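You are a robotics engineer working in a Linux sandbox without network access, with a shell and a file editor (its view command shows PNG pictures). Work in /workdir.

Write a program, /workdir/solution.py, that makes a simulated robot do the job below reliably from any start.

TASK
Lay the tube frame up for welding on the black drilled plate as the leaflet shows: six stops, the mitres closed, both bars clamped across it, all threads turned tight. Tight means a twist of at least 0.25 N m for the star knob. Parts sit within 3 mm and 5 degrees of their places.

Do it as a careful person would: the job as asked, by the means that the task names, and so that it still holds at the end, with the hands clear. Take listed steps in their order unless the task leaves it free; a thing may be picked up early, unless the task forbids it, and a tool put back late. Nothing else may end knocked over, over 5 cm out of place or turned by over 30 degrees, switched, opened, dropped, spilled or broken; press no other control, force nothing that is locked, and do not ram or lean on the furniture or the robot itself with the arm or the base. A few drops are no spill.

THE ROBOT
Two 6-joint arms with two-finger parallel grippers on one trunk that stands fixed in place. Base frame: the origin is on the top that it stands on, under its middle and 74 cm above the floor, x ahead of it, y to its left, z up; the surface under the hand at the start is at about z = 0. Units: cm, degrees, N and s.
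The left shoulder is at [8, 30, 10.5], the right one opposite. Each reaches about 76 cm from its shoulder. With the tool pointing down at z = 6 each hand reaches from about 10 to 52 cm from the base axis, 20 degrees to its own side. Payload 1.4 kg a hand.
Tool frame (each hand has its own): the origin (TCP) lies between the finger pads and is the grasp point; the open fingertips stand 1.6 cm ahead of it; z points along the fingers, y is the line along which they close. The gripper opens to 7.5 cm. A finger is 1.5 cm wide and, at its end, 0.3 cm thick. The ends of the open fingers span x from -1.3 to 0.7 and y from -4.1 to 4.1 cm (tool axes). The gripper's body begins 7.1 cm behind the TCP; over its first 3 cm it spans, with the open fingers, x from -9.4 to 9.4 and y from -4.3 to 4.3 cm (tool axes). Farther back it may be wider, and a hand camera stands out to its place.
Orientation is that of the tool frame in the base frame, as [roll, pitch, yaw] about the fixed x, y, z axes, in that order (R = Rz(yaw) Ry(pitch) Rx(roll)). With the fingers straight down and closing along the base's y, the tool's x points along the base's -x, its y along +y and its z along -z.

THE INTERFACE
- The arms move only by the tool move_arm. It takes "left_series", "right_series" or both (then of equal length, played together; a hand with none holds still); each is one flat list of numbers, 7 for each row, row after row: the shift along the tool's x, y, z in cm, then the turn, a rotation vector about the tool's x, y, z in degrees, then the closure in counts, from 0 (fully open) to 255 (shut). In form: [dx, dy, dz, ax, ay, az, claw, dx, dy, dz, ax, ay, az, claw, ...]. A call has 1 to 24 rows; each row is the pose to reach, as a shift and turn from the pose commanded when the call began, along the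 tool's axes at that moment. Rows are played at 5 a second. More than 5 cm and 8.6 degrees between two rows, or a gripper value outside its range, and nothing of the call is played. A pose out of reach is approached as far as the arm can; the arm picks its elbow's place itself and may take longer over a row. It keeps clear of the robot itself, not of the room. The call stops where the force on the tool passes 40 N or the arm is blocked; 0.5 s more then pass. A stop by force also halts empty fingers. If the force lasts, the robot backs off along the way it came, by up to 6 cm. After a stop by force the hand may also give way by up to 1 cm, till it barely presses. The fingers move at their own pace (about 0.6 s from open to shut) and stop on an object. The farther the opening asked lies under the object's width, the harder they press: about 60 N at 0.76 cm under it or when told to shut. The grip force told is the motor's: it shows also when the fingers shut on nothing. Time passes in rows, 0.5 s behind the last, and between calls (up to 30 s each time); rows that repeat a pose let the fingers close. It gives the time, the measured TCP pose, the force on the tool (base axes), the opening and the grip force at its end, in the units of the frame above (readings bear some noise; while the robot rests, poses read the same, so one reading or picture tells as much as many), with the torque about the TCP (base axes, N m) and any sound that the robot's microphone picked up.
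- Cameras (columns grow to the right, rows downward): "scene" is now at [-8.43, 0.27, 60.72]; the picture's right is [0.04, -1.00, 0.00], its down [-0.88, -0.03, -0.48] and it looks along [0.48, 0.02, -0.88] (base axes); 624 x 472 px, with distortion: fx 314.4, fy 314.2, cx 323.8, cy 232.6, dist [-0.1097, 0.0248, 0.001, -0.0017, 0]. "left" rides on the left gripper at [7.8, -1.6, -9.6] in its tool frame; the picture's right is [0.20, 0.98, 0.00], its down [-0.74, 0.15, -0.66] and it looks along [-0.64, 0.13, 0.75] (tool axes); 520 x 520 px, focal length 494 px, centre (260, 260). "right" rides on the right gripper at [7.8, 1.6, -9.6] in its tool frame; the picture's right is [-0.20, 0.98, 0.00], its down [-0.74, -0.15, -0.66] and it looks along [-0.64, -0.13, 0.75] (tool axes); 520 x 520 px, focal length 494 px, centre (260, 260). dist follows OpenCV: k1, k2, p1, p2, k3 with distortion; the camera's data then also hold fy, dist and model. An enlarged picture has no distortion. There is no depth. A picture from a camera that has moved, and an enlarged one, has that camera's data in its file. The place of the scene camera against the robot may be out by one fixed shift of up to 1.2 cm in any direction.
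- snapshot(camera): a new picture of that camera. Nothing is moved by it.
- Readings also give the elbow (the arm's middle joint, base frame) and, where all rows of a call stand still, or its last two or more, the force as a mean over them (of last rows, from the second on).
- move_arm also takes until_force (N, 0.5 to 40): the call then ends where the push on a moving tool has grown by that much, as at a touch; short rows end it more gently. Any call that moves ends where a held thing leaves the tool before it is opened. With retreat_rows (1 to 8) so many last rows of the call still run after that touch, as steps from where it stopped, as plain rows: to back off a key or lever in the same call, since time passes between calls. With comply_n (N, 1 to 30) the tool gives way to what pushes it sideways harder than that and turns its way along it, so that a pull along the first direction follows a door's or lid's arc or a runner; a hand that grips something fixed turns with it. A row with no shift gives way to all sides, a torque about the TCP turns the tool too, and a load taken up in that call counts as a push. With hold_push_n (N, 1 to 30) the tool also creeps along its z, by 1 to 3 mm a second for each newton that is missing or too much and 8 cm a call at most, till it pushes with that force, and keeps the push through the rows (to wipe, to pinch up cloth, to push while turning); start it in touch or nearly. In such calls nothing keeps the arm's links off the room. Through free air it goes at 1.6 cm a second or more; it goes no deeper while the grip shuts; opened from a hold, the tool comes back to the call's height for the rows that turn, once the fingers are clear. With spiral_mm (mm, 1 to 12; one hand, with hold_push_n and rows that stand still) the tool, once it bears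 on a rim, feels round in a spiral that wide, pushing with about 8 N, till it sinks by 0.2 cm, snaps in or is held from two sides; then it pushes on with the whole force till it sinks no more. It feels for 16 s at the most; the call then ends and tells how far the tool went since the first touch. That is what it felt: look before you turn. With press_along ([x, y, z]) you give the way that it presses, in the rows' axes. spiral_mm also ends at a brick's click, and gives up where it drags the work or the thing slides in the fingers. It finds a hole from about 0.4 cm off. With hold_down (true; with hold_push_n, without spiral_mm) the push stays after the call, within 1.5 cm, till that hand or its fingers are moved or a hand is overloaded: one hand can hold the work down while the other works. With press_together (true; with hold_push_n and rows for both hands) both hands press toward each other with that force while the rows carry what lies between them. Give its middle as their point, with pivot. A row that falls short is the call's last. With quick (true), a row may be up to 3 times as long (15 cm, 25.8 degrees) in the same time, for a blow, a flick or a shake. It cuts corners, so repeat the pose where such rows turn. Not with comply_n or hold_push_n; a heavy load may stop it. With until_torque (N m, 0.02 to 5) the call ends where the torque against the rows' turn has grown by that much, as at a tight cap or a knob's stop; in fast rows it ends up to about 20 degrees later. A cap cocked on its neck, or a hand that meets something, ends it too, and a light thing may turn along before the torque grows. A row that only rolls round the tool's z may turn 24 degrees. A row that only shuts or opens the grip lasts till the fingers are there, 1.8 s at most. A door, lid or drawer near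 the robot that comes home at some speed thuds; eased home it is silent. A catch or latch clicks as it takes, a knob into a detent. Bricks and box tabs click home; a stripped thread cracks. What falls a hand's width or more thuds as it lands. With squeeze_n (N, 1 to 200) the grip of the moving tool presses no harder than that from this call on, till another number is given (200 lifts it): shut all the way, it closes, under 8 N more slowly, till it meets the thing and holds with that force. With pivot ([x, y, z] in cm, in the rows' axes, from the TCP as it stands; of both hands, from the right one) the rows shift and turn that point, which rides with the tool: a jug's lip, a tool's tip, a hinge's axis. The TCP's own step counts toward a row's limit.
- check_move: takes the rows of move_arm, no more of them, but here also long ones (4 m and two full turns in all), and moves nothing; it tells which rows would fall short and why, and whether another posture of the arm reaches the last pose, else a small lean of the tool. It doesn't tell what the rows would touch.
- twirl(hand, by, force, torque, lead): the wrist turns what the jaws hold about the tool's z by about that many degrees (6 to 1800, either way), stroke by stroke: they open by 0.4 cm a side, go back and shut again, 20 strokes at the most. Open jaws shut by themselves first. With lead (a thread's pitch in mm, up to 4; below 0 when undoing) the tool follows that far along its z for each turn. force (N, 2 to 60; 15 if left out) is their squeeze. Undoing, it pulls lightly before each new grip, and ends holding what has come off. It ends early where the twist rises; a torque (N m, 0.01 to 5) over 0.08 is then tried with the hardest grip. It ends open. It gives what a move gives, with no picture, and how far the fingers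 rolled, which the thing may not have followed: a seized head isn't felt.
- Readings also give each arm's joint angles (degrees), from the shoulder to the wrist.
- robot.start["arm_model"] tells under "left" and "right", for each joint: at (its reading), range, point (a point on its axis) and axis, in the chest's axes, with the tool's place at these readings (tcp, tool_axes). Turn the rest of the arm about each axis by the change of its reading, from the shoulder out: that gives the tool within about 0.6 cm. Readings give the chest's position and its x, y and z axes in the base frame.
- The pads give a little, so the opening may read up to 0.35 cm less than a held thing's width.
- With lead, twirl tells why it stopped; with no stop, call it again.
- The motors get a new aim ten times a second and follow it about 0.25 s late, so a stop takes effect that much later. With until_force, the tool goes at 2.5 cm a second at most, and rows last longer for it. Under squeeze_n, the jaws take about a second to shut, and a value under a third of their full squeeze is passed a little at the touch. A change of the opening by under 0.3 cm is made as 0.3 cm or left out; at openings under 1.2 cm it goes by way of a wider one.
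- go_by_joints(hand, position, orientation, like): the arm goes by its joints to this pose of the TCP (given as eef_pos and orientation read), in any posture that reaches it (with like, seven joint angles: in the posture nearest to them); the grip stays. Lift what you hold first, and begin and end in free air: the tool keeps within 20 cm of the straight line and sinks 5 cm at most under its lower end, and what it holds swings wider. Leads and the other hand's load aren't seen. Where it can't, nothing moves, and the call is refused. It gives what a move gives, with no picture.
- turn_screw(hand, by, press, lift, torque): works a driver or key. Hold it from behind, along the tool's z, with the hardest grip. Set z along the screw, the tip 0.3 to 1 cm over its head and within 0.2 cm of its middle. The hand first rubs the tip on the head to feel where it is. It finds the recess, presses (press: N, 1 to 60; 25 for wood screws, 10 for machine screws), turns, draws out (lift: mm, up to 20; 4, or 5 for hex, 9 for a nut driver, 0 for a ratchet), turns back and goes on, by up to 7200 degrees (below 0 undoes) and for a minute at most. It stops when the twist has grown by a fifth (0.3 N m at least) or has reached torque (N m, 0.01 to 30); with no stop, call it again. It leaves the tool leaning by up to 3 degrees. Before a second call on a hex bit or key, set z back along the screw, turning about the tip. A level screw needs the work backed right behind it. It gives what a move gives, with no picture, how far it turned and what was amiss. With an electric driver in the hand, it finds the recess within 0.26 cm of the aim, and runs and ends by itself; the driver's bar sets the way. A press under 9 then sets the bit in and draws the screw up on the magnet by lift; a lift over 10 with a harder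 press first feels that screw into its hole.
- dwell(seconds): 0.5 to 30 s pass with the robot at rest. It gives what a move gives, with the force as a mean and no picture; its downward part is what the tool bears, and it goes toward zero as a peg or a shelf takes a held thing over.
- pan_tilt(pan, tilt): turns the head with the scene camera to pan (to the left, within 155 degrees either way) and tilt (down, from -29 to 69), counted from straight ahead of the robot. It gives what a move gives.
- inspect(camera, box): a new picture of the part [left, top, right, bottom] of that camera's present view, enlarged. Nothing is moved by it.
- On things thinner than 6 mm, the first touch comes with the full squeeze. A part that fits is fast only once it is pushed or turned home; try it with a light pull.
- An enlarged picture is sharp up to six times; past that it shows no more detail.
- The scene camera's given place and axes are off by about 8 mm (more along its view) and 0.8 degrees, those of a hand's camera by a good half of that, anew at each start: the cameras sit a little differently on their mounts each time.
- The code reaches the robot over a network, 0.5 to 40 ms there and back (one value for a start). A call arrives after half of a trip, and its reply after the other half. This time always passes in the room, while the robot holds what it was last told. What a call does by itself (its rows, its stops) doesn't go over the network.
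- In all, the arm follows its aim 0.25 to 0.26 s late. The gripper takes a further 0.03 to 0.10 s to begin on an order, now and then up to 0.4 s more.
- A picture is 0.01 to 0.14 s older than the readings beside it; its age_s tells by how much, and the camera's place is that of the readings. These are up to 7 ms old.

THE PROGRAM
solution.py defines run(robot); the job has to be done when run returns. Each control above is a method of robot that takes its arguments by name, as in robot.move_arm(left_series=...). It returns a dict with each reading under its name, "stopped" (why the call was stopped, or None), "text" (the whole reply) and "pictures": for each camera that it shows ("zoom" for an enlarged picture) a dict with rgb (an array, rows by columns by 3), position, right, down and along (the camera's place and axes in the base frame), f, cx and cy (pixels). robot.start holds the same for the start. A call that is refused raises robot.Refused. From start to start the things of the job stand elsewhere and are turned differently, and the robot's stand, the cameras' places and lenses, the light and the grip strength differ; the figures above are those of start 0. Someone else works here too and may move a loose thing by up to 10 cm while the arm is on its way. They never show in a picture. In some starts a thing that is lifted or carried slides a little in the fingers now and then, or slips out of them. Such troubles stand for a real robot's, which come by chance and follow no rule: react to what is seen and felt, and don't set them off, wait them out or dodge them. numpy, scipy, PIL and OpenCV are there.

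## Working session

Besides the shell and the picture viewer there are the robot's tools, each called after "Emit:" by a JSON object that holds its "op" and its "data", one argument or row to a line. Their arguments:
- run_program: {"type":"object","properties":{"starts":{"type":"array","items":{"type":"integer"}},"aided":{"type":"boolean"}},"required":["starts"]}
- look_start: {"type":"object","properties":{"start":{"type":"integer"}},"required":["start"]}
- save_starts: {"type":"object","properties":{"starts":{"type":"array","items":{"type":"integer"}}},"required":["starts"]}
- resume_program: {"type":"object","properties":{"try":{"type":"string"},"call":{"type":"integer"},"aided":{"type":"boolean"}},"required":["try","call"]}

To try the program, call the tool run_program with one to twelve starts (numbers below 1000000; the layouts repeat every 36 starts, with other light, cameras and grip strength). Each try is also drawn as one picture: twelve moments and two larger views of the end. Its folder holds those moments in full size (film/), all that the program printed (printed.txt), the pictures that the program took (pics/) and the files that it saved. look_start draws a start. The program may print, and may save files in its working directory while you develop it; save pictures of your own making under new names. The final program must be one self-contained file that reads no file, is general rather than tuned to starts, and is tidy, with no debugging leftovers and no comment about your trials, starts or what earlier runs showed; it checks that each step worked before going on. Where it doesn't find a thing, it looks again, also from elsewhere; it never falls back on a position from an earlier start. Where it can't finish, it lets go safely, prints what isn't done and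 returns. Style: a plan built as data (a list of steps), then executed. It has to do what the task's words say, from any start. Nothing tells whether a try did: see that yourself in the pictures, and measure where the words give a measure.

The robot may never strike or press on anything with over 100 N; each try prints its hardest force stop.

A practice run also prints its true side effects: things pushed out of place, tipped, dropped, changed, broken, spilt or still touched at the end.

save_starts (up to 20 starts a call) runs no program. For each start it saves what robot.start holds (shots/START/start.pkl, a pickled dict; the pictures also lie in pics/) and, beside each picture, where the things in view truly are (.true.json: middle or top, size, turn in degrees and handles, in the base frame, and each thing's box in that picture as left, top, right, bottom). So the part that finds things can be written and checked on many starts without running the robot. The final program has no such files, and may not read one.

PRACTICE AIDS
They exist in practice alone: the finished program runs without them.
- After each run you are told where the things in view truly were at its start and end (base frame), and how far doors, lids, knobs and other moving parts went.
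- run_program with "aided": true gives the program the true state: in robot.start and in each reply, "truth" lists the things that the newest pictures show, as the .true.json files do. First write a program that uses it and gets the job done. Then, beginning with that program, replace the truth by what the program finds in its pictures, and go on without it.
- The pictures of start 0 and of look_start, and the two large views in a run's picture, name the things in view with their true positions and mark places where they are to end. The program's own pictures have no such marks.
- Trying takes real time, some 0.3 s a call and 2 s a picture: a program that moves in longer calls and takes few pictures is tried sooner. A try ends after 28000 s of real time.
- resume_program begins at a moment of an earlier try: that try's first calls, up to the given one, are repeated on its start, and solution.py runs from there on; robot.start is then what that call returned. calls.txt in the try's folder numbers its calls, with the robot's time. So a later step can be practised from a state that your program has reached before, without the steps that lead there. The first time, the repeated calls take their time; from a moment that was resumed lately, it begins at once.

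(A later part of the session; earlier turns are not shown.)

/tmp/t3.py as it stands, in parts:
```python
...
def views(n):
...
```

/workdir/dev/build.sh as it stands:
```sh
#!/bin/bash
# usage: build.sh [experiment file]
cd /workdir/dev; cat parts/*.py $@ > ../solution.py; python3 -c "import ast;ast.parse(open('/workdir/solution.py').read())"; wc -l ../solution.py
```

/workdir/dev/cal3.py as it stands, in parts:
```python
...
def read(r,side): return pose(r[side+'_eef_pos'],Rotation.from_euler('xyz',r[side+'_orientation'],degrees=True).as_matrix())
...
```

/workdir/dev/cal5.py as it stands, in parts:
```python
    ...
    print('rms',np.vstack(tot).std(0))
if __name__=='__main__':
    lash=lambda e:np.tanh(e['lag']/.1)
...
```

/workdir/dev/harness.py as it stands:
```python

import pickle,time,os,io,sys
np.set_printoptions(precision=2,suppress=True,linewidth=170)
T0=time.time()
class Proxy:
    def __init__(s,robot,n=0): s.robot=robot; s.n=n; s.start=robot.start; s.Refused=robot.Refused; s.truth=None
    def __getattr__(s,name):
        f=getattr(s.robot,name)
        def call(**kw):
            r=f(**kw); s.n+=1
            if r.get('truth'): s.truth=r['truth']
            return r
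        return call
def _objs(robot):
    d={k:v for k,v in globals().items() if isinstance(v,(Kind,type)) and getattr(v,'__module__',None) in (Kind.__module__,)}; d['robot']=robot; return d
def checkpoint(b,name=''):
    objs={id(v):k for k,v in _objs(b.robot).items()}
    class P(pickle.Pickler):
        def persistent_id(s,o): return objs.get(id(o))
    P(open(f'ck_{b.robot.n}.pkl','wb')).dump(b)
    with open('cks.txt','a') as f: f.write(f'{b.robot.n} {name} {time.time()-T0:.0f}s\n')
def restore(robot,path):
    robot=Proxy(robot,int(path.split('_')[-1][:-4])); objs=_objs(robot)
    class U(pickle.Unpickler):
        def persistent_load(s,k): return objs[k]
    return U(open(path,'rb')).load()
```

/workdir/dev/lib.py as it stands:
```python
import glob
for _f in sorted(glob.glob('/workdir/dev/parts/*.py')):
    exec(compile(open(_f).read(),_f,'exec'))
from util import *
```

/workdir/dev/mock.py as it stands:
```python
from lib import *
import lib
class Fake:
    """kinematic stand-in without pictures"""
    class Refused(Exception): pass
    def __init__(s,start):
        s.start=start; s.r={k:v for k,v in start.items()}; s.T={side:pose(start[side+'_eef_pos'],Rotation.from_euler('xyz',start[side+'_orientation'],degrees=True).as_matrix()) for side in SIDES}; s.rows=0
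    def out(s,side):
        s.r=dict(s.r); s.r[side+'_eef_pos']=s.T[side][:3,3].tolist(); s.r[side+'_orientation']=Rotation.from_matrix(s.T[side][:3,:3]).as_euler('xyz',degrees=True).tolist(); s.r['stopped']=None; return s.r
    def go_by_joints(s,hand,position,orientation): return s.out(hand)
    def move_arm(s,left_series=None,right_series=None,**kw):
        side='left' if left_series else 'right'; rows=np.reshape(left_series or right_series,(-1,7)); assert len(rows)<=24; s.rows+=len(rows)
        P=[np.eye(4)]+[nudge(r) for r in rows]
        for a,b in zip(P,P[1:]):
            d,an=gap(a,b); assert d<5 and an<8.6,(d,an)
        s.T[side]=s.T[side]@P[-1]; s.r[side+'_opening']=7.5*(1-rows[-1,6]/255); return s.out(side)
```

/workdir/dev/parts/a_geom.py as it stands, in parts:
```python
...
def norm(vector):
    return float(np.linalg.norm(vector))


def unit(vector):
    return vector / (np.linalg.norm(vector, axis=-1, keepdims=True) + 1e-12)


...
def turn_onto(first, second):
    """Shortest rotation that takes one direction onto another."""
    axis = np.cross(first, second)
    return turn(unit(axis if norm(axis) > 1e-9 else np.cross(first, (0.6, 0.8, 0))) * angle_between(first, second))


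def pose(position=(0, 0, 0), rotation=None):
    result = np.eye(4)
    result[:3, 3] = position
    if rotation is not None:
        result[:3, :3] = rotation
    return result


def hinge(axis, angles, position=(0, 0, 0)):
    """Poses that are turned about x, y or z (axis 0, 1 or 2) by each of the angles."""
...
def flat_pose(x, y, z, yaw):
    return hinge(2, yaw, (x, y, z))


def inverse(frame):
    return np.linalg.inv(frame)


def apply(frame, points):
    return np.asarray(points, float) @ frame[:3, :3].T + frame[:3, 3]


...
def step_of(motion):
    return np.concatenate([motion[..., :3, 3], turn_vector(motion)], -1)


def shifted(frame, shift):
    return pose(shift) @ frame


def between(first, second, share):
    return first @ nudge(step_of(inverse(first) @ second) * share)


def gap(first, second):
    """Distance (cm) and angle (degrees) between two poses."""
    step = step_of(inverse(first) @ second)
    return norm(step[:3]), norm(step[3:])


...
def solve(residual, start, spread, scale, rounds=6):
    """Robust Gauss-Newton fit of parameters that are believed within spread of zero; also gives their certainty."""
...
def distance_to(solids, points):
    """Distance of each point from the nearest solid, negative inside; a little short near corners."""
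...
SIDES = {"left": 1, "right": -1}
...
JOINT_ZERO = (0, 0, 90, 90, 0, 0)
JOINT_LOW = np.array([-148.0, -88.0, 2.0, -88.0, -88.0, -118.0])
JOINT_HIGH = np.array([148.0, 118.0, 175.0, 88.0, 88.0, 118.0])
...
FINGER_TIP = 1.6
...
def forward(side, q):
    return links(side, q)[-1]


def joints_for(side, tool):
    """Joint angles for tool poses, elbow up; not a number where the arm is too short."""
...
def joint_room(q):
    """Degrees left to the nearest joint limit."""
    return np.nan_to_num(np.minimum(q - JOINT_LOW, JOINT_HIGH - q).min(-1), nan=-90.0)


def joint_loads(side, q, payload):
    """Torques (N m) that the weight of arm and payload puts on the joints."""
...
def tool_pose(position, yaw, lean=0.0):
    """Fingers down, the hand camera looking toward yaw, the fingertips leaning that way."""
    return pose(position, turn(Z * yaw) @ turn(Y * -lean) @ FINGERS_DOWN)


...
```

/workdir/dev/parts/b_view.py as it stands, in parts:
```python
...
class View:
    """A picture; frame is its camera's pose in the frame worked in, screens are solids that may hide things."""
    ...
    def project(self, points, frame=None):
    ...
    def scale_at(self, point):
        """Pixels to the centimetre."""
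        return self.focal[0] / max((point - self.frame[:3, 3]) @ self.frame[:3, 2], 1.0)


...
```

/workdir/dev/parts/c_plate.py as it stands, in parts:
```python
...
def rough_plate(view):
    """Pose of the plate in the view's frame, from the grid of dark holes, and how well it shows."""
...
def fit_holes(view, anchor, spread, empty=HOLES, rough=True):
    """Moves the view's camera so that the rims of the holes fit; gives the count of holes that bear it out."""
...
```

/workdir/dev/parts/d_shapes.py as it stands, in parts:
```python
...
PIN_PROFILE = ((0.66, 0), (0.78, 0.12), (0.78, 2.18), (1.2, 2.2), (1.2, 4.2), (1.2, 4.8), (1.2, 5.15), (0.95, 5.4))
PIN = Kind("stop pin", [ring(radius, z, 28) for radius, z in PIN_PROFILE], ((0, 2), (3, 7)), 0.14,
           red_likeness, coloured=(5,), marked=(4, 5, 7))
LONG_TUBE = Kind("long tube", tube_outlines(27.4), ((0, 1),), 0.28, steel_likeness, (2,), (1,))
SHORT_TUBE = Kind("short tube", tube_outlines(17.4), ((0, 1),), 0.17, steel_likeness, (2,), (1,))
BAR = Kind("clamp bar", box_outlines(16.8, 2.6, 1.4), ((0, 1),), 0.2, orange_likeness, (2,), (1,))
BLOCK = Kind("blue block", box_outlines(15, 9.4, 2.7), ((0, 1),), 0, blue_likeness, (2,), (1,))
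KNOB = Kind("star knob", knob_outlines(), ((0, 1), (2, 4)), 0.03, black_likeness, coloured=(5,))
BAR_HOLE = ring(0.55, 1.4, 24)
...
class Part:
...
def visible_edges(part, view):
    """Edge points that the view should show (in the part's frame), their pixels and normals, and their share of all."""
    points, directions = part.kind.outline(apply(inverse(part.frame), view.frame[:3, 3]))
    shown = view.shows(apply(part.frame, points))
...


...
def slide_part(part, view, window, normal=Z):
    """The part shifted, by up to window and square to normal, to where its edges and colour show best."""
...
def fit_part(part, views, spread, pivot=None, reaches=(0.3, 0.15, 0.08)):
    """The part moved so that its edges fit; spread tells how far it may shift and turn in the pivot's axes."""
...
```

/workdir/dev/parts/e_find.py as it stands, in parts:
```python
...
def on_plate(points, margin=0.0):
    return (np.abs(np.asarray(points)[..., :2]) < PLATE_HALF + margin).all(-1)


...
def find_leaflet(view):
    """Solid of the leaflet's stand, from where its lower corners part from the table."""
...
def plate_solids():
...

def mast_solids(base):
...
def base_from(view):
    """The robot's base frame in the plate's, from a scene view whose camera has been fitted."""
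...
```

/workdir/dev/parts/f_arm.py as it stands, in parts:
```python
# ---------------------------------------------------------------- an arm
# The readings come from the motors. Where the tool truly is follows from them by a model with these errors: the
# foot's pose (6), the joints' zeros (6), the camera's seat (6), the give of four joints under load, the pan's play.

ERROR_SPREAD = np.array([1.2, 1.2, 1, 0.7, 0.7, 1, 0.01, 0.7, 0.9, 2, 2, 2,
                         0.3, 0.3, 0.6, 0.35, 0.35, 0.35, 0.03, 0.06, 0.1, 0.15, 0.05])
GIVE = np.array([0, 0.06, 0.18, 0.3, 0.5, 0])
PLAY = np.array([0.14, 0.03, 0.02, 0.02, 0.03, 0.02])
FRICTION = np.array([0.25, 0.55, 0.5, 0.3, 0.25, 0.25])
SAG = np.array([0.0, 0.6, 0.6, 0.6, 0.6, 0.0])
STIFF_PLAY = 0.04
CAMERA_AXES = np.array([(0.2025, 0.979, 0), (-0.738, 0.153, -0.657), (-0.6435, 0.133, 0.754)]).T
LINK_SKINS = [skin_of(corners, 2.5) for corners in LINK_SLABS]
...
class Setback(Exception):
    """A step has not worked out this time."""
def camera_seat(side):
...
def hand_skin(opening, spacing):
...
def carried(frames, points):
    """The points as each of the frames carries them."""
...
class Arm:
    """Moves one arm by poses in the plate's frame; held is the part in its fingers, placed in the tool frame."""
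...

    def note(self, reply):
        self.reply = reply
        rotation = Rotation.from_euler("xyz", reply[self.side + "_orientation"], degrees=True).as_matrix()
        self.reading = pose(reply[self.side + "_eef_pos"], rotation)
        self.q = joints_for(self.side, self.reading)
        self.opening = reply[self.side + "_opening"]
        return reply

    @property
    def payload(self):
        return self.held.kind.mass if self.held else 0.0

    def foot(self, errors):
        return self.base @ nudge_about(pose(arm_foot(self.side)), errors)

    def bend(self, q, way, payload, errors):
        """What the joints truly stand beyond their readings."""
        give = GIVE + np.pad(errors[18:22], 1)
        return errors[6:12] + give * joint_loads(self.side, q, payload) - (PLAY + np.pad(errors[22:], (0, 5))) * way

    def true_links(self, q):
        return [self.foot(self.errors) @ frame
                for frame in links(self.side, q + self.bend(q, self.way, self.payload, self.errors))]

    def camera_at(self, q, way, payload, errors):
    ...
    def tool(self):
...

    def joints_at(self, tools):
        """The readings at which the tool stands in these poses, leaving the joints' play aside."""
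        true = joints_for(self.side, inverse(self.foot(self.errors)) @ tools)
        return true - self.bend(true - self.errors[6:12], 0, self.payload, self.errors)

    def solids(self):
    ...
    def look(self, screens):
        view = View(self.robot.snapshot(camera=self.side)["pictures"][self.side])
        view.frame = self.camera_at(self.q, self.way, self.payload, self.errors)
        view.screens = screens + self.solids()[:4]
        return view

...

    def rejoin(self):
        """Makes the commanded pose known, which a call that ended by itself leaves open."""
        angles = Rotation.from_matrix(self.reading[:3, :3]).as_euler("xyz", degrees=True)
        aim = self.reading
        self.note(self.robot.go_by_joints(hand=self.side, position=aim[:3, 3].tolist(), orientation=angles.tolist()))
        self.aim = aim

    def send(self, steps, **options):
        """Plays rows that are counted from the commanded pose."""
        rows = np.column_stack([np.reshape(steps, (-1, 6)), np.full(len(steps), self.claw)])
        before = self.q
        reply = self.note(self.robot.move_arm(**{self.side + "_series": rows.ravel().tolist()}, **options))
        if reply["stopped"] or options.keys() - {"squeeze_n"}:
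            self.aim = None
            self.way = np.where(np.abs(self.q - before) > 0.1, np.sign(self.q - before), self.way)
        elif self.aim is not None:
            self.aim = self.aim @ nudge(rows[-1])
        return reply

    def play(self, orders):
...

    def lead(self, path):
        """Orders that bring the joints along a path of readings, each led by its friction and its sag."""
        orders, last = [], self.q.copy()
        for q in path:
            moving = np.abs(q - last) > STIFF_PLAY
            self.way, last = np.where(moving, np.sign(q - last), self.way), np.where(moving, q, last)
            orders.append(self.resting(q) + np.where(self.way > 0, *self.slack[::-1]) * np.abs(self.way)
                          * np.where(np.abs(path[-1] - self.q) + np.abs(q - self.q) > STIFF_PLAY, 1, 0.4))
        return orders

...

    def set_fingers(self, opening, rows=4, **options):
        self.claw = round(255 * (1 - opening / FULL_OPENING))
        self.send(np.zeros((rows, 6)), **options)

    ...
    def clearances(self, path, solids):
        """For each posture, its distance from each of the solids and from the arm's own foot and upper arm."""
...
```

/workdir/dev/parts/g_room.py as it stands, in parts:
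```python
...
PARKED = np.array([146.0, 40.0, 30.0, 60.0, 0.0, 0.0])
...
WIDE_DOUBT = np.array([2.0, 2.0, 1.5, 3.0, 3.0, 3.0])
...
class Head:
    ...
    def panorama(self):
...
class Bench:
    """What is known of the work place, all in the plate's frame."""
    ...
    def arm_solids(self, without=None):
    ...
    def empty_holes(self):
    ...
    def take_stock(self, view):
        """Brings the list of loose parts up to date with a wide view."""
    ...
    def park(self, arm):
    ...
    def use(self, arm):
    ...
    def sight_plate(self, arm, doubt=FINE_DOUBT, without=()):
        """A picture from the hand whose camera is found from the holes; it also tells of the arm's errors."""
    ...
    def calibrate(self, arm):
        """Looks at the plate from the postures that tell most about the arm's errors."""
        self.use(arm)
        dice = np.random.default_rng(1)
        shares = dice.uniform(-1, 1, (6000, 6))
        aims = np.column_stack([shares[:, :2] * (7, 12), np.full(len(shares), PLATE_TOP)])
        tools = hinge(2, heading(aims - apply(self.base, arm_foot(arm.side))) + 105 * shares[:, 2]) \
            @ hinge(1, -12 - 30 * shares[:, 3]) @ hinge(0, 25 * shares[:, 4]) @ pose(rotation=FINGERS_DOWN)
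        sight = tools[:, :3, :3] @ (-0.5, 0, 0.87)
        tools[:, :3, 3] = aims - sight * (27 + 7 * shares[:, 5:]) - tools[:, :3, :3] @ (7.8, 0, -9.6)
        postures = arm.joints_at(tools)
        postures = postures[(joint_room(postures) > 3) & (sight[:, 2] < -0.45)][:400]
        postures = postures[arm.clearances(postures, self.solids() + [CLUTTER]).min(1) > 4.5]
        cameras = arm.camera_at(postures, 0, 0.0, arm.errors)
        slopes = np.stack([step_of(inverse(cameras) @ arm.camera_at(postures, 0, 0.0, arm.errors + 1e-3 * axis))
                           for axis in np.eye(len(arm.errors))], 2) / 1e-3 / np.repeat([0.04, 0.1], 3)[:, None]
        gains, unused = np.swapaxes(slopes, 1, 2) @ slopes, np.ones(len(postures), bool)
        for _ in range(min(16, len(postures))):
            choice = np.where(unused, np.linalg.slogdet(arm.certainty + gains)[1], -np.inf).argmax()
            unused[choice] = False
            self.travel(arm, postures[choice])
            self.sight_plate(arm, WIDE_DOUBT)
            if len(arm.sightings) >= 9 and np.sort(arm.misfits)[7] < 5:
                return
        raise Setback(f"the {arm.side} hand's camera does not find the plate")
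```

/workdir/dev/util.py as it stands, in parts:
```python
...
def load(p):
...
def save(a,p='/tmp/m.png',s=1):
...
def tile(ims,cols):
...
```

```bash
cd /workdir/dev; python3 - <<'E'
p='/workdir/dev/parts/f_arm.py'; s=open(p).read()
a=s.index("# The readings come"); b=s.index("CAMERA_AXES")
s=s[:a]+'''# The readings come from the motors. Where the tool truly is follows from them by a model with these errors: the
# foot's pose (6), the joints' zeros (6), the camera's seat (6), the joints' give under load (6) and their play (6).

ERROR_SPREAD = np.array([1.2, 1.2, 1, 0.7, 0.7, 1, 0.01, 0.7, 0.9, 2, 2, 2.5, 0.3, 0.3, 0.6, 0.35, 0.35, 0.35,
                         0.01, 0.03, 0.06, 0.1, 0.15, 0.01, 0.04, 0.02, 0.02, 0.02, 0.03, 0.03])
GIVE = np.array([0, 0.06, 0.18, 0.3, 0.5, 0])
PLAY = np.array([0.13, 0.03, 0.02, 0.02, 0.05, 0.05])
FRICTION = np.array([0.15, 0.55, 0.35, 0.28, 0.33, 0.36])
SAG = np.array([0.0, 0.6, 0.6, 0.6, 0.6, 0.0])
RUN_UP = 1.5
'''+s[b:]
a=s.index("    def note(self"); b=s.index("    @property\n    def payload")
s=s[:a]+'''    def note(self, reply):
        """Takes the joint angles that agree best with a reply's rounded angles and its pose."""
        self.reply, sign = reply, SIDES[self.side]
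        self.opening = reply[self.side + "_opening"]
        pan, shoulder, _, elbow, wrist, swing, roll = reply[self.side + "_joint angles"]
        told = np.array([-sign * pan, shoulder, elbow, wrist, sign * (swing - 90), sign * roll])
        rotation = Rotation.from_euler("xyz", reply[self.side + "_orientation"], degrees=True).as_matrix()
        back = inverse(pose(reply[self.side + "_eef_pos"], rotation))
        misses = step_of(back @ forward(self.side, told + np.eye(7, 6, -1) * 0.01)) / np.repeat([0.012, 0.045], 3)
        slope = (misses[1:] - misses[0]).T / 0.01
        self.q = told - np.linalg.solve(slope.T @ slope + np.eye(6) / 0.035 ** 2, slope.T @ misses[0])
        return reply

'''+s[b:]
a=s.index("        give = GIVE"); b=s.index("    def true_links")
s=s[:a]+'''        return errors[6:12] + (GIVE + errors[18:24]) * joint_loads(self.side, q, payload) - (PLAY + errors[24:]) * way

'''+s[b:]
s=s.replace('''    def joints_at(self, tools):
        """The readings at which the tool stands in these poses, leaving the joints' play aside."""''','''    def joints_at(self, tools, way=0):
        """The readings at which the tool stands in these poses, when the joints have last turned that way."""''')
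s=s.replace("return true - self.bend(true - self.errors[6:12], 0, self.payload, self.errors)","return true - self.bend(true - self.errors[6:12], way, self.payload, self.errors)")
a=s.index("    def rejoin"); b=s.index("    def send")
s=s[:a]+'''    def rejoin(self):
        """Makes the commanded pose known, which a call that ended by itself leaves open."""
        aim = forward(self.side, self.q)
        angles = Rotation.from_matrix(aim[:3, :3]).as_euler("xyz", degrees=True)
        self.note(self.robot.go_by_joints(hand=self.side, position=aim[:3, 3].tolist(), orientation=angles.tolist()))
        self.aim = aim

'''+s[b:]
a=s.index("    def lead("); b=s.index("    def set_fingers")
s=s[:a]+'''    def follow(self, path):
        """Takes the joints along a path of readings, each led by its friction and by its sag under the load."""
        orders, last = [], self.q
        for q in path:
            moving = np.abs(q - last) > 0.1
            self.way, last = np.where(moving, np.sign(q - last), self.way), np.where(moving, q, last)
            sag = SAG * (joint_loads(self.side, q, self.payload) - joint_loads(self.side, q, 0.0))
            orders.append(q - sag + np.where(self.way > 0, *self.slack[::-1]) * np.abs(self.way))
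        self.play(orders)

    def swing(self, goal):
        """Goes straight by the joints."""
        fine = forward(self.side, np.linspace(self.q, goal, 41))
        steps = step_of(inverse(fine[:-1]) @ fine[1:]) / np.repeat([3.2, 6.5], 3)
        count = math.ceil(40 * np.linalg.norm(steps.reshape(-1, 3), axis=1).max())
        self.follow(np.linspace(self.q, goal, max(count, 1) + 1)[1:])

    def line(self, start, goal, stride, way=0):
        """Readings along the straight line to a pose."""
        distance, angle = gap(start, goal)
        count = max(1, math.ceil(distance / stride), math.ceil(angle / 5))
        path = self.joints_at(np.array([between(start, goal, (k + 1) / count) for k in range(count)]), way)
        if joint_room(path).min() < -1:
            raise Setback(f"a pose is out of the {self.side} arm's reach")
        return path

    def slide(self, goal, stride=1.0):
        self.follow(self.line(self.tool, goal, stride))

    def stroke(self, mark, up=Z, beyond=0.0):
        """Comes down through the pose mark, and beyond it, with every joint under way, so that none sticks or has play."""
        start, end = shifted(mark, RUN_UP * up), shifted(mark, -beyond * up)
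        travel = np.diff(self.joints_at(np.array([start, mark, shifted(mark, -up)])), axis=0)
        way = np.where(np.abs(travel[1]) > 0.1, np.sign(travel[1]), 1)
        first = self.joints_at(start, way)
        aside = -way * np.maximum(0, 0.9 - way * travel[0])
        before, run_up = self.line(self.tool, start, 1.5, way), self.line(start, mark, 0.3, way)
        path = [*before + aside * np.linspace(0, 1, len(before) + 1)[1:, None], first + aside,
                *run_up + aside * np.linspace(1, 0, len(run_up) + 1)[1:, None]]
        path += list(self.line(mark, end, 0.4, way)) if beyond else []
        self.follow(path)
        if not beyond:
            self.slack[(self.way > 0).astype(int), np.arange(6)] += np.clip(0.4 * (path[-1] - self.q), -0.12, 0.12)
        self.behind = (path[-1] - self.q)

'''+s[b:]
open(p,'w').write(s)
p='/workdir/dev/parts/a_geom.py'; s=open(p).read()
s=s.replace("JOINT_LOW = np.array([-148.0, -88.0, 2.0,","JOINT_LOW = np.array([-148.0, -88.0, 20.0,")
open(p,'w').write(s)
p='/workdir/dev/parts/g_room.py'; s=open(p).read()
s=s.replace("np.sort(arm.misfits)[7] < 5","np.sort(arm.misfits)[7] < 8")
open(p,'w').write(s)
E
cat > parts/h_grips.py <<'E'


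# ---------------------------------------------------------------- choosing grips

HOVER = 4.5


class Handling:
    """The ways to hold a kind of part: tool poses in its frame with their costs, and the turns that leave it the same."""

    def __init__(self, width, spins, styles):
        self.width = width
        self.spins = hinge(2, np.arange(spins) * 360 / spins)
        self.grips = np.array([tool_pose(place, yaw, lean) for place, yaw, lean, _ in styles])
        self.costs = np.array([cost for *_, cost in styles])


def tip_drop(lean):
    """How far the lowest corner of a leaning finger lies under the TCP."""
    lean = math.radians(lean)
    return FINGER_TIP * math.cos(lean) + max(0.7 * math.sin(lean), -0.5 * math.sin(lean))


def beam_styles(kind, offsets, yaws):
    leans = (-25, -12, 0, 10, 20, 30, 40)
    return [((offset, 0, clear + tip_drop(lean)), yaw, lean, (lean / 25) ** 2 + (offset / 3) ** 2 + 2 * clear)
            for offset in offsets for yaw in yaws for lean in leans for clear in (0.3, 0.4 * kind.size[2])]


HANDLING = {
    PIN: Handling(2.4, 24, [((0, 0, low + tip_drop(lean)), 0, lean, (lean / 28) ** 2 + 2 * (low - 2.6))
                            for lean in (-70, -60, -50, -40, -25, -12, 0, 12, 25, 40, 50, 60, 70) for low in (2.6, 3.4)]),
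    LONG_TUBE: Handling(2.5, 1, beam_styles(LONG_TUBE, (-9, -6, -4, -2, 0, 2, 4, 6, 9), (0, 180))),
    SHORT_TUBE: Handling(2.5, 1, beam_styles(SHORT_TUBE, (-5, -3.6, -3, -2.4, 0, 2.4, 3, 3.6, 5), (0, 180))),
    BAR: Handling(2.6, 2, beam_styles(BAR, (-6.5, -4, -2, 0, 2, 4, 6.5), (0,))),
    KNOB: Handling(3.9, 24, [((0, 0, low + tip_drop(lean)), 0, lean, (lean / 20) ** 2 + low)
                             for lean in (-25, -12, 0, 12, 25, 40) for low in (1.1, 1.8)]),
}


@dataclass
class Reach:
    """For each style of grip, how an arm best holds a part in one place: the cost, the tool pose and the opening."""
    cost: np.ndarray
    tool: np.ndarray
    opening: np.ndarray


@dataclass
class Carry:
    cost: float
    arm: Arm
    part: Part
    grip: np.ndarray
    opening: float
    slot: np.ndarray
    release: np.ndarray


def way_out(tools):
    """The direction nearest to straight up in which the open fingers slide off a part."""
    across = tools[..., :3, 1]
    return unit(Z - across * across[..., 2:])


def strain(arm, tools):
    """Cost of the postures for these poses and for hovering over them; endless where they are out of reach."""
    above = tools.copy()
    above[..., :3, 3] += HOVER * way_out(tools)
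    room = np.minimum(joint_room(arm.joints_at(tools)) - 2, joint_room(arm.joints_at(above)) - 1)
    return np.where(room > 0, 8 / (np.abs(room) + 3), np.inf)


def reach_for(bench, arm, kind, frame, gaps, without=(), styles=True):
    """How the arm can hold a part that lies in this frame, with one of these gaps beside each finger."""
    handling = HANDLING[kind]
    tools = frame @ handling.spins @ handling.grips[:, None]
    cost = np.where(np.reshape(styles, (-1, 1)), strain(arm, tools), np.inf) + 10 * tools[..., 2, 1] ** 2
    opening, able = np.zeros(cost.shape), np.isfinite(cost)
    if able.any():
        tall = bench.fixtures[-3:] + bench.arm_solids(arm)
        near = [planes for planes in bench.solids(without) if distance_to([planes], apply(frame, kind.skin)).min() < 15]
        costs = []
        for space in gaps:
            skin = hand_skin(handling.width + 2 * space, 0.45)
            points = carried(tools[able], skin)
            extra = 0.5 * (skin[:, 2] < -4)
            room = np.minimum((distance_to(near, points) - extra).min(1), (points[..., 2] - extra).min(1) * 2) - 0.15
            costs.append(np.where(room > 0, 0.5 / (np.abs(room) + 0.05) + 1.5 / space, np.inf))
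        far = arm.clearances(arm.joints_at(tools[able]), tall).min(1) > 1.0
        cost[able] += np.where(far, np.min(costs, 0), np.inf)
        opening[able] = handling.width + 2 * np.array(gaps)[np.argmin(costs, 0)]
    if on_plate(frame[:3, 3]):
        holes = carried(inverse(tools @ camera_seat(arm.side)), bench.empty_holes())
        slopes = holes[..., :2] / np.abs(holes[..., 2:])
        cost += 6 / (1 + ((np.abs(slopes[..., 0]) < 0.45) & (np.abs(slopes[..., 1] - 0.13) < 0.33)).sum(-1))
    best = np.arange(len(cost)), cost.argmin(1)
    return Reach(cost[best], tools[best], opening[best])


def pick_reach(bench, arm, part):
    return reach_for(bench, arm, part.kind, part.frame, (1.0, 0.6, 0.35), [part])


def place_reach(bench, arm, part, slot, styles=True):
    return reach_for(bench, arm, part.kind, slot, (0.35,), [part], styles)


def carry_of(arm, part, slot, pick, place):
    cost = pick.cost + place.cost + HANDLING[part.kind].costs
    style = cost.argmin()
    return Carry(cost[style], arm, part, inverse(part.frame) @ pick.tool[style], pick.opening[style], slot, place.tool[style])
E
cat > /tmp/t8.py <<'E'
import sys,time; sys.path.insert(0,'/workdir/dev')
from lib import *
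from mock import Fake
K={'stop pin':PIN,'star knob':KNOB,'long mitred tube':LONG_TUBE,'short mitred tube':SHORT_TUBE,'orange clamp bar':BAR}
SL={PIN:[flat_pose(x,y,2.2,0) for x,y in ((-10,-10),(-10,10),(10,-10),(10,10),(0,-15),(0,15))],LONG_TUBE:[flat_pose(7.45*s,0,4.4,90*s) for s in (-1,1)],SHORT_TUBE:[flat_pose(0,12.45*s,4.4,90+90*s) for s in (-1,1)],BAR:[flat_pose(0,5*s,6.9,0) for s in (-1,1)],KNOB:[flat_pose(0,5*s,8.3,0) for s in (-1,1)]}
def bench_for(s):
    st=pickle.load(open(f'/workdir/shots/{s}/start.pkl','rb')); rb=Fake(st); v=View(st['pictures']['scene']); P,_=rough_plate(v); v.frame=inverse(P)@v.told; fit_holes(v,4.4*Z,WIDE_DOUBT)
    b=Bench.__new__(Bench); b.robot=rb; b.base=base_from(v); b.placed={}; b.arms={side:Arm(rb,side,b.base) for side in SIDES}
    b.fixtures=plate_solids()+mast_solids(b.base)+[find_leaflet(v)]; b.loose=[Part(BLOCK,flat_pose(-4.5,-26.4,0,0))]; seen=[]
    for cam in ('scene','left','right'):
        for t in json.load(open(f'/workdir/shots/{s}/pics/000_{cam}.true.json'))['things']:
            if t['name'] in K and t['centre'] not in seen:
                seen.append(t['centre']); k=K[t['name']]; F=flat_pose(*t['centre'][:2],0,t['yaw']+90*(k is BAR))
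                if k is PIN and t['tilt']>60: F=flat_pose(*t['centre'][:2],1.2,t['yaw'])@hinge(1,90)@pose((0,0,-2.7))
                b.loose.append(Part(k,b.base@F))
    for a in b.arms.values(): a.q=PARKED*(SIDES[a.side],1,1,1,1,1)
    return b
if __name__=='__main__':
  for s in map(int,sys.argv[1:]):
    b=bench_for(s); t0=time.time(); print('start',s,'plate',inverse(b.base)[:2,3].round(0))
    for k,slots in SL.items():
        parts=[p for p in b.loose if p.kind is k]; line=f' {k.name[:6]}'
        pl={side:[place_reach(b,a,Part(k,S),S) for S in slots] for side,a in b.arms.items()}
        line+=' slots '+' '.join('/'.join(f"{min(99,(pl[side][i].cost+HANDLING[k].costs).min()):.0f}".replace('99','-') for side in SIDES) for i in range(len(slots)))+' parts '
        for p in parts:
            pk={side:pick_reach(b,a,p) for side,a in b.arms.items()}
            line+='/'.join(f"{min(99,(pk[side].cost+HANDLING[k].costs).min()):.0f}".replace('99','-') for side in SIDES)+':'+''.join('y' if min(carry_of(b.arms[side],p,S,pk[side],pl[side][i]).cost for side in SIDES)<99 else '.' for i,S in enumerate(slots))+' '
        print(line)
        b.loose=[p for p in b.loose if p.kind is not k]
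        for i,S in enumerate(slots): b.placed[k.name,i]=Part(k,S)
    print(round(time.time()-t0))
E
python3 - <<'E'
p='/workdir/dev/mock.py'; s=open(p).read()
s=s.replace("s.r['stopped']=None;","q=joints_for(side,s.T[side]); g=SIDES[side]; s.r[side+'_joint angles']=[-g*q[0],q[1],0,q[2],q[3],90+g*q[4],g*q[5]]; s.r['stopped']=None;")
open(p,'w').write(s)
E
(python3 /tmp/t8.py 0 1 2 3 4 5 6 7 8 > /tmp/a.txt 2>&1 &  python3 /tmp/t8.py 9 10 11 12 13 14 15 16 17 > /tmp/b.txt 2>&1; wait); cat /tmp/a.txt /tmp/b.txt
```

```text
start 0 plate [29.  6.]
 stop p slots 7/7 7/8 8/7 7/10 8/7 7/9 parts 6/2:yyyyyy 9/2:yyyyyy 2/2:yyyyyy -/2:yyyyyy 6/2:yyyyyy 4/3:yyyyyy 
 long t slots 8/8 8/9 parts 4/-:yy 3/-:y. 
 short  slots 10/10 10/- parts 3/-:y. 3/-:yy 
 clamp  slots 7/7 7/8 parts 4/4:yy -/4:yy 
 star k slots 8/7 7/9 parts -/5:yy 
33
start 1 plate [35. 11.]
 stop p slots 7/7 7/9 8/8 7/13 8/7 7/12 parts -/2:yyyyyy 4/2:yyyyyy -/4:yyyyyy -/2:yyyyyy -/4:yyyyyy 
 long t slots 8/8 8/11 parts 4/-:yy 4/-:yy 
 short  slots 10/10 10/- parts 3/-:y. 
 clamp  slots 7/8 7/11 parts 4/3:yy -/3:yy 
 star k slots 8/8 7/12 parts -/4:yy -/4:yy 
22
start 2 plate [35.  1.]
 stop p slots 7/7 7/7 9/8 7/10 8/7 7/9 parts 2/2:yyyyyy -/3:yyyyyy -/3:yyyyyy 3/3:yyyyyy 3/5:yyyyyy 
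 long t slots 8/8 9/9 parts 5/-:y. 3/-:y. 
 short  slots 11/10 10/12 parts 3/-:y. 3/-:.y 
 clamp  slots 7/7 7/8 parts -/3:yy -/3:yy 
 star k slots 9/7 7/9 parts -/3:yy -/3:yy 
29
start 3 plate [ 36. -10.]
 stop p slots 9/7 7/7 12/7 8/8 12/7 7/8 parts 3/2:yyyyyy -/2:yyyyyy 2/2:yyyyyy -/3:yyyyyy -/2:yyyyyy -/-:...... 
 long t slots 8/8 10/9 parts 4/6:yy 4/-:y. 
 short  slots -/10 10/10 parts 3/-:.. 3/-:.y 
 clamp  slots 9/7 8/7 parts -/4:yy -/3:yy 
 star k slots 12/7 8/8 parts -/3:yy -/3:yy 
30
start 4 plate [35.  1.]
 stop p slots 7/7 7/7 10/8 7/10 8/7 7/9 parts 9/2:yyyyyy 7/2:yyyyyy -/2:yyyyyy -/2:yyyyyy 2/2:yyyyyy 9/4:yyyyyy 
 long t slots 8/8 9/9 parts 3/-:.y 3/-:y. 
 short  slots 11/10 10/12 parts 3/-:y. 
 clamp  slots 7/7 7/8 parts -/4:yy -/3:yy 
 star k slots 9/7 7/9 parts -/3:yy 3/3:yy 
28
start 5 plate [34. -9.]
 stop p slots 8/7 7/7 12/7 8/8 11/7 7/8 parts -/3:yyyyyy -/2:yyyyyy -/2:yyyyyy -/4:yyyyyy -/3:yyyyyy -/2:yyyyyy 
 long t slots 8/8 10/8 parts 4/7:yy 3/-:y. 
 short  slots -/10 10/10 parts 3/-:.. 3/-:.. 
 clamp  slots 9/7 7/7 parts -/4:yy -/3:yy 
 star k slots 10/7 8/7 parts -/4:yy -/3:yy 
30
start 6 plate [35.  1.]
 stop p slots 7/7 7/7 10/8 8/10 9/7 7/9 parts -/3:yyyyyy 3/2:yyyyyy 17/3:yyyyyy 2/2:yyyyyy -/2:yyyyyy 
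 long t slots 8/8 9/9 parts 6/-:y. 3/-:y. 
 short  slots 12/10 10/12 parts 4/4:y. 3/-:.. 
 clamp  slots 7/7 7/8 parts -/3:yy -/3:yy 
 star k slots 9/7 7/9 parts -/4:yy -/3:yy 
25
start 7 plate [34. 11.]
 stop p slots 7/7 7/9 8/8 7/12 8/7 7/12 parts 4/8:yyyyyy 6/9:yyyyyy -/2:yyyyyy 6/3:yyyyyy 2/2:yyyyyy -/4:yyyyyy 
 long t slots 8/8 8/10 parts 3/-:yy 3/-:yy 
 short  slots 10/10 10/- parts 3/-:y. 4/-:.y 
 clamp  slots 7/8 7/9 parts -/4:yy -/4:yy 
 star k slots 7/8 7/12 parts -/3:yy 3/3:yy 
31
start 8 plate [35. -0.]
 stop p slots 7/7 7/7 10/7 8/10 9/7 7/9 parts 7/3:yyyyyy -/2:yyyyyy 2/2:yyyyyy 2/2:yyyyyy 9/2:yyyyyy 
 long t slots 8/8 9/9 parts 3/-:y. 3/-:y. 
 short  slots 12/10 10/12 parts 3/-:.. 3/-:.y 
 clamp  slots 8/7 7/7 parts -/4:yy -/4:yy 
 star k slots 9/7 7/9 parts -/3:yy -/5:yy 
25
start 9 plate [35. -8.]
 stop p slots 8/7 7/7 12/7 8/9 10/7 7/8 parts 2/2:yyyyyy -/2:yyyyyy 7/3:yyyyyy -/4:yyyyyy -/2:yyyyyy 12/4:yyyyyy 
 long t slots 8/8 10/9 parts 5/6:yy 3/-:.y 
 short  slots -/10 10/10 parts 3/-:.. 4/-:.. 
 clamp  slots 9/7 7/7 parts -/3:yy -/3:yy 
 star k slots 10/7 8/7 parts -/3:yy -/7:yy 
28
start 10 plate [35. 11.]
 stop p slots 7/7 7/9 8/8 7/12 8/7 7/12 parts 2/2:yyyyyy 2/2:yyyyyy -/2:yyyyyy 6/3:yyyyyy 2/2:yyyyyy 4/3:yyyyyy 
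 long t slots 8/8 8/10 parts 3/-:yy 4/-:yy 
 short  slots 10/10 10/- parts 4/-:y. 
 clamp  slots 7/8 7/16 parts -/5:y. -/3:yy 
 star k slots 7/8 7/12 parts -/4:yy 3/3:yy 
30
start 11 plate [ 34. -29.]
 stop p slots -/7 7/7 -/7 10/7 -/7 7/7 parts -/2:yyyyyy -/2:yyyyyy -/3:yyyyyy -/2:yyyyyy -/-:...... 
 long t slots 12/8 -/8 parts 5/8:yy 4/4:yy 
 short  slots -/10 13/10 parts 3/3:yy 4/-:.y 
 clamp  slots -/7 -/7 parts -/4:yy -/6:yy 
 star k slots -/7 -/7 parts -/4:yy -/7:yy 
26
start 12 plate [ 35. -29.]
 stop p slots -/7 7/7 -/7 10/7 -/7 8/7 parts -/3:yyyyyy -/2:yyyyyy -/2:yyyyyy -/2:yyyyyy -/3:yyyyyy 
 long t slots 12/8 -/8 parts 5/4:yy 4/4:yy 
 short  slots -/10 13/10 parts 4/5:y. 3/5:.y 
 clamp  slots -/7 -/7 parts -/4:yy -/4:yy 
 star k slots -/7 -/7 parts -/9:yy -/7:yy 
21
start 13 plate [ 36. -29.]
 stop p slots -/7 8/7 -/7 10/7 -/7 8/7 parts -/2:yyyyyy -/3:yyyyyy -/4:yyyyyy -/2:yyyyyy -/3:yyyyyy 
 long t slots 13/8 -/8 parts 4/5:yy 3/3:yy 
 short  slots -/10 -/10 parts 3/-:.. 4/6:y. 
 clamp  slots -/7 -/7 parts -/3:yy -/5:yy 
 star k slots -/7 -/7 parts -/7:yy -/4:yy 
18
start 14 plate [35.  2.]
 stop p slots 7/7 7/7 9/8 7/10 8/7 7/9 parts 2/2:yyyyyy -/2:yyyyyy 3/3:yyyyyy -/2:yyyyyy -/4:yyyyyy 
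 long t slots 8/8 9/9 parts 4/-:.y 3/-:.y 
 short  slots 11/10 10/12 parts 3/-:.y 4/-:y. 
 clamp  slots 7/7 7/8 parts -/4:yy -/5:yy 
 star k slots 9/7 7/9 parts 4/3:yy -/3:yy 
24
start 15 plate [34. 22.]
 stop p slots 7/7 7/10 7/9 7/- 7/7 7/- parts 3/4:yyyyyy 4/5:yyyyyy 2/2:yyyyyy 2/2:yyyyyy 3/3:yyyyyy 3/3:yyyyyy 
 long t slots 8/10 8/16 parts 3/-:yy 3/-:yy 
 short  slots 10/11 10/- parts 5/-:yy 4/-:.y 
 clamp  slots 7/17 7/- parts 5/3:yy -/4:.. 
 star k slots 7/11 7/- parts 5/3:yy -/4:y. 
44
start 16 plate [35. -8.]
 stop p slots 8/7 7/7 12/7 8/9 11/7 7/8 parts -/2:yyyyyy -/-:...... -/8:yy.... 10/3:yyyyyy -/3:yyyyyy 2/2:yyyyyy 
 long t slots 8/8 10/9 parts 4/8:yy 3/-:y. 
 short  slots -/10 10/10 parts 3/-:.. 3/-:.y 
 clamp  slots 9/7 7/7 parts -/3:yy -/4:yy 
 star k slots 10/7 8/8 parts 4/3:yy -/3:yy 
29
start 17 plate [ 35. -20.]
 stop p slots 10/7 7/7 -/7 9/8 -/7 7/7 parts -/-:...... 2/2:yyyyyy 3/2:yyyyyy -/3:yyyyyy -/7:yyyyyy -/2:yyyyyy 
 long t slots 10/8 15/8 parts 3/4:yy 3/5:yy 
 short  slots -/10 11/10 parts 3/7:y. 3/-:.. 
 clamp  slots -/7 9/7 parts -/3:yy -/3:yy 
 star k slots -/7 11/7 parts -/6:yy 
33
```

```bash
cd /workdir/dev; python3 - <<'E'
p='/workdir/dev/parts/h_grips.py'; s=open(p).read()
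s=s.replace("""    part: Part
    grip: np.ndarray
    opening: float
    slot: np.ndarray
    release: np.ndarray
""","""    part: Part
    grasp: np.ndarray
    opening: float
    slot: np.ndarray
    release: np.ndarray
""")
s=s.replace("""    return Carry(cost[style], arm, part, inverse(part.frame) @ pick.tool[style], pick.opening[style], slot, place.tool[style])
""","""    grasp, release = pick.tool[style], place.tool[style]
    return Carry(cost[style], arm, part, grasp, pick.opening[style], release @ inverse(grasp) @ part.frame, release)
""").replace("def carry_of(arm, part, slot, pick, place)","def carry_of(arm, part, pick, place)")
open(p,'w').write(s)
E
sed -i 's/carry_of(b.arms\[side\],p,S,/carry_of(b.arms[side],p,/' /tmp/t8.py; cp /tmp/t8.py plantest.py
cat > parts/i_skills.py <<'E'


# ---------------------------------------------------------------- picking up


def motion(kind, old, new):
    """The least motion that takes a part from one frame to another; a round part keeps its spin."""
    if kind.oblong:
        return new @ inverse(old)
    return pose(new[:3, 3], turn_onto(old[:3, 2], new[:3, 2])) @ pose(-old[:3, 3])


def hover(bench, arm, tool, heights):
    """Travels to the first of these heights over a pose that the arm reaches."""
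    postures = arm.joints_at(np.array([shifted(tool, height * way_out(tool)) for height in heights]))
    able = joint_room(postures) > 0
    if not able.any():
        raise Setback(f"the {arm.side} hand cannot get over its aim")
    bench.travel(arm, postures[able.argmax()])


def rise(arm, height, stride=1.0):
    """Lifts the hand straight off, as far toward that height as the arm reaches."""
    tool = arm.tool
    goals = np.array([shifted(tool, way_out(tool) * height * share) for share in np.linspace(1, 0.1, 10)])
    arm.slide(goals[(joint_room(arm.joints_at(goals)) > 0).argmax()], stride)


def refit(part, views, window=0.0):
    """A resting part fitted anew from near where it is believed to be."""
    trial = slide_part(part, views[0], window) if window else part
    tip = 0.2 if part.tilt < 3 else 4.0
    spin = 0.1 if part.kind is PIN and part.tilt < 60 else 10 if part.kind is KNOB else 3
    return fit_part(trial, views, (0.4, 0.4, 0.08, tip, tip, spin), pose(trial.middle))


def refind(bench, arm, part, window):
    """Looks at a loose part from the hand and gives the motion by which its place has been put right."""
    view = arm.look(bench.solids([part]))
    found = max((refit(part, [view], size) for size in {0.0, window}), key=lambda trial: trial.merit)
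    trace("refind", found, view, found.frame[:3, 3] - part.frame[:3, 3])
    if found.seen < 0.15:
        return np.eye(4)
    if found.merit < 0.35 or norm(found.middle - part.middle) > 1.5:
        raise Setback(f"a {part.kind.name} is not where it was")
    change, part.frame = motion(part.kind, part.frame, found.frame), found.frame
    return change


def centred(part, tool):
    """The part in the tool's frame, once the shut pads have squared it."""
    frame = inverse(tool) @ part.frame
    axis = frame[:3, 1] * np.sign(frame[1, 1]) if part.kind.oblong else unit(Y - frame[:3, 2] * frame[1, 2])
    frame = pose(rotation=turn_onto(axis, Y)) @ frame
    return Part(part.kind, shifted(frame, -Y * frame[1, 3]))


def check_grip(arm, kind):
    if not -0.6 < arm.opening - HANDLING[kind].width < 0.35:
        raise Setback(f"the {arm.side} hand does not hold the {kind.name}")


def pick(bench, carry):
    arm, part, grasp = carry.arm, carry.part, carry.grasp
    bench.use(arm)
    arm.set_fingers(carry.opening)
    hover(bench, arm, grasp, (7.5, 6, HOVER))
    grasp = refind(bench, arm, part, 1.5) @ grasp
    up = way_out(grasp)
    top = apply(part.frame, part.kind.skin)
    top = top[np.linalg.norm((top - grasp[:3, 3])[:, :2], axis=1) < 4]
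    entry = min(((top - grasp[:3, 3]) @ up).max() + FINGER_TIP + 0.3, HOVER - RUN_UP)
    for _ in range(3):
        arm.stroke(shifted(grasp, entry * up), up, entry)
        grasp = refind(bench, arm, part, 0.0) @ grasp
        miss = step_of(inverse(arm.tool) @ grasp)
        trace("miss", miss)
        if (np.abs(miss[:3]) < (0.25, 0.25, 0.3)).all():
            break
        rise(arm, entry)
    else:
        raise Setback(f"the fingers do not get round the {part.kind.name}")
    held = centred(part, arm.tool)
    arm.set_fingers(0.0, 5)
    trace("grip", arm.opening, arm.reply[arm.side + "_grasp_force"])
    check_grip(arm, part.kind)
    arm.held = held
    bench.loose.remove(part)
    rise(arm, 6.0)


def inspect_load(bench, arm, views):
    """Finds anew how the part sits in the fingers."""
    check_grip(arm, arm.held.kind)
    tool = views[0].frame @ inverse(arm.camera) @ arm.tool
    part = Part(arm.held.kind, tool @ arm.held.frame)
    if part.kind is KNOB:
        trials = [Part(KNOB, part.frame @ hinge(2, spin)) for spin in (0, 17, 34)]
    else:
        trials = [part, slide_part(part, views[0], 1.0, tool[:3, 0])]
    spread = (0.25, 0.06, 0.25, 0.6, 4, 8 if part.kind is KNOB else 0.6)
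    found = max((fit_part(trial, views, spread, tool) for trial in trials), key=lambda trial: trial.support)
    trace("load", found, views[0], step_of(inverse(tool) @ found.frame @ inverse(arm.held.frame)))
    if found.support > 0.45:
        arm.held = Part(part.kind, inverse(tool) @ found.frame)
    return tool @ arm.held.frame


def aim_at(bench, arm, slot):
    """Looks at the plate and the held part, and gives the tool pose that has the part in the slot."""
    view = bench.sight_plate(arm)
    trace("holes", view.holes, step_of(inverse(arm.camera) @ view.frame))
    return motion(arm.held.kind, inspect_load(bench, arm, [view]), slot) @ arm.tool
E
python3 - <<'E'
p='/workdir/dev/parts/f_arm.py'; s=open(p).read()
s=s.replace('''    def joints_at(self''','''    @property
    def camera(self):
        return self.camera_at(self.q, self.way, self.payload, self.errors)

    def joints_at(self''')
s=s.replace("view.frame = self.camera_at(self.q, self.way, self.payload, self.errors)","view.frame = self.camera")
s=s.replace("        view.screens = screens + self.solids()[:4]\n","        view.screens = screens + self.solids()[:4]\n")
open(p,'w').write(s)
E
cat >> harness.py <<'E'
def _overlay(part,v,size=300):
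    s=v.scale_at(part.middle); h=min(max(part.kind.size)*0.62+0.8,v.width/2/s); z=size/(2*h*s); c=v.project(part.middle)
    if 2*h*s>=v.width-1: c=np.array([v.width,v.height])/2
    M=np.array([[z,0,size/2-z*c[0]],[0,z,size/2-z*c[1]]]); im=cv2.warpAffine(v.rgb,M,(size,size),flags=cv2.INTER_CUBIC); im=(255*(im/255)**0.8).astype(np.uint8)
    for p in visible_edges(part,v)[1]*z+M[:,2]: cv2.circle(im,(int(p[0]*16),int(p[1]*16)),10,(0,255,0),-1,cv2.LINE_AA,4)
    return im
_N=[0]
def trace(tag,*a):
    out=[];part=None
    for x in a:
        if isinstance(x,Part): part=x; out.append(f'{x.kind.name[:6]} m{x.merit:.2f} s{x.support:.2f} c{x.colour:.2f} v{x.seen:.2f}')
        elif isinstance(x,View):
            _N[0]+=1; os.makedirs('tr',exist_ok=True); im=_overlay(part,x); cv2.putText(im,f'{_N[0]} {tag}',(3,14),0,0.5,(255,255,0),1); cv2.imwrite(f'tr/{_N[0]:03d}.jpg',im[...,::-1]); out.append(f'#{_N[0]}')
        elif isinstance(x,(float,np.floating)): out.append(f'{x:.2f}')
        else: out.append(str(x))
    with open('trace.txt','a') as f: f.write(' '.join([tag]+out)+'\n')
E
cat > tr.py <<'E'
import sys,glob; from util import *
d=sorted(glob.glob(f'/workdir/runs/{sys.argv[1]}*'))[-1]; fs=sorted(glob.glob(d+'/tr/*.jpg'))
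if len(sys.argv)>2:
    ids=[]
    for a in sys.argv[2:]:
        a=a.split('-'); ids+=range(int(a[0]),int(a[-1])+1)
    fs=[f for f in fs if int(f[-7:-4]) in ids]
save(tile([np.array(Image.open(f)) for f in fs[:24]],min(len(fs),4 if len(fs)<=8 else 6)))
E
cat > exp8.py <<'E'
def run(robot):
    robot=Proxy(robot)
    b=Bench(robot)
    for a in b.arms.values(): b.park(a)
    b.take_stock(b.head.panorama()); checkpoint(b,'survey')
    for s in ('left','right'):
        a=b.arms[s]; b.calibrate(a); trace('cal',a.errors,a.misfits); checkpoint(b,'cal')
    slot=flat_pose(-10,-10,2.2,0)
    c=min((carry_of(a,p,pick_reach(b,a,p),place_reach(b,a,p,slot)) for p in b.loose if p.kind is PIN),key=lambda c:c.cost)
    pick(b,c); checkpoint(b,'picked')
    hover(b,a,c.release,(6,HOVER))
    goal=aim_at(b,a,c.slot)
    for k in range(2):
        a.stroke(shifted(goal,2.7*Z)); g2=aim_at(b,a,c.slot); trace('off',(g2-a.tool)[:3,3],(g2-goal)[:3,3],a.behind); goal=g2
    checkpoint(b,'aimed')
    a.stroke(shifted(goal,2.7*Z),Z,2.7); trace('in',(a.tool-goal)[:3,3],a.reply['right_force'])
    g2=aim_at(b,a,c.slot); trace('off',(g2-a.tool)[:3,3])
    a.slide(shifted(goal,-0.6*Z),0.3); trace('in',(a.tool-goal)[:3,3],a.reply['right_force'],a.reply['text'])
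    g2=aim_at(b,a,c.slot); trace('off',(g2-a.tool)[:3,3])
    a.set_fingers(3.2); a.held=None; rise(a,6)
    v=b.sight_plate(a); p=fit_part(Part(PIN,c.slot),[v],(0.05,0.05,0.5,1,1,0.1)); trace('end',p,v,p.frame[:3,3])
E
./build.sh harness.py exp8.py
```

```text
1575 ../solution.py
```

Emit:
{"op": "run_program", "data": {
  "starts": [0],
  "aided": true
}}

```text
start 0: the program ran to its end; ended at 222 s after 102 calls; force stops 0; side effects: none; picture: runs/015_start0/film.png
truly, at the start (base frame, cm): stop pin middle [38.0, -14.8, 2.7], turned -18.0 degrees; stop pin middle [37.7, -27.5, 2.7], turned 29.0 degrees; stop pin middle [10.0, 5.7, 2.7], turned 88.0 degrees; stop pin middle [50.9, -36.3, 2.7], turned 85.0 degrees; stop pin middle [44.1, -15.7, 2.7], turned 89.0 degrees; stop pin middle [24.1, -26.5, 2.7], turned 148.0 degrees; long mitred tube middle [28.3, 29.7, 1.3], turned 6.0 degrees; long mitred tube middle [35.4, 36.6, 1.3], turned 4.0 degrees; short mitred tube middle [26.8, 42.9, 1.3], turned -4.0 degrees; short mitred tube middle [36.9, 48.9, 1.3], turned -175.0 degrees; orange clamp bar middle [8.0, -14.3, 0.7], turned -132.0 degrees; orange clamp bar middle [20.6, -36.7, 0.7], turned -94.0 degrees; star knob middle [56.4, -20.0, 1.5], turned 64.0 degrees; frame leaflet middle [55.9, 11.0, 13.3], turned -84.0 degrees
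truly, at the end (base frame, cm): stop pin middle [38.0, -14.8, 2.7], turned -18.0 degrees; stop pin middle [19.5, -4.0, 5.0], turned 104.0 degrees; stop pin middle [10.0, 5.7, 2.7], turned 88.0 degrees; stop pin middle [50.9, -36.3, 2.7], turned 85.0 degrees; stop pin middle [44.1, -15.7, 2.7], turned 89.0 degrees; stop pin middle [24.1, -26.5, 2.7], turned 148.0 degrees; long mitred tube middle [28.3, 29.7, 1.3], turned 6.0 degrees; long mitred tube middle [35.4, 36.6, 1.3], turned 4.0 degrees; short mitred tube middle [26.8, 42.9, 1.3], turned -4.0 degrees; short mitred tube middle [36.9, 48.9, 1.3], turned -175.0 degrees; orange clamp bar middle [8.0, -14.3, 0.7], turned -132.0 degrees; orange clamp bar middle [20.6, -36.7, 0.7], turned -94.0 degrees; star knob middle [23.5, -43.3, 1.5], turned 85.0 degrees; star knob middle [56.4, -20.0, 1.5], turned 64.0 degrees; frame leaflet middle [55.9, 11.0, 13.3], turned -84.0 degrees
```

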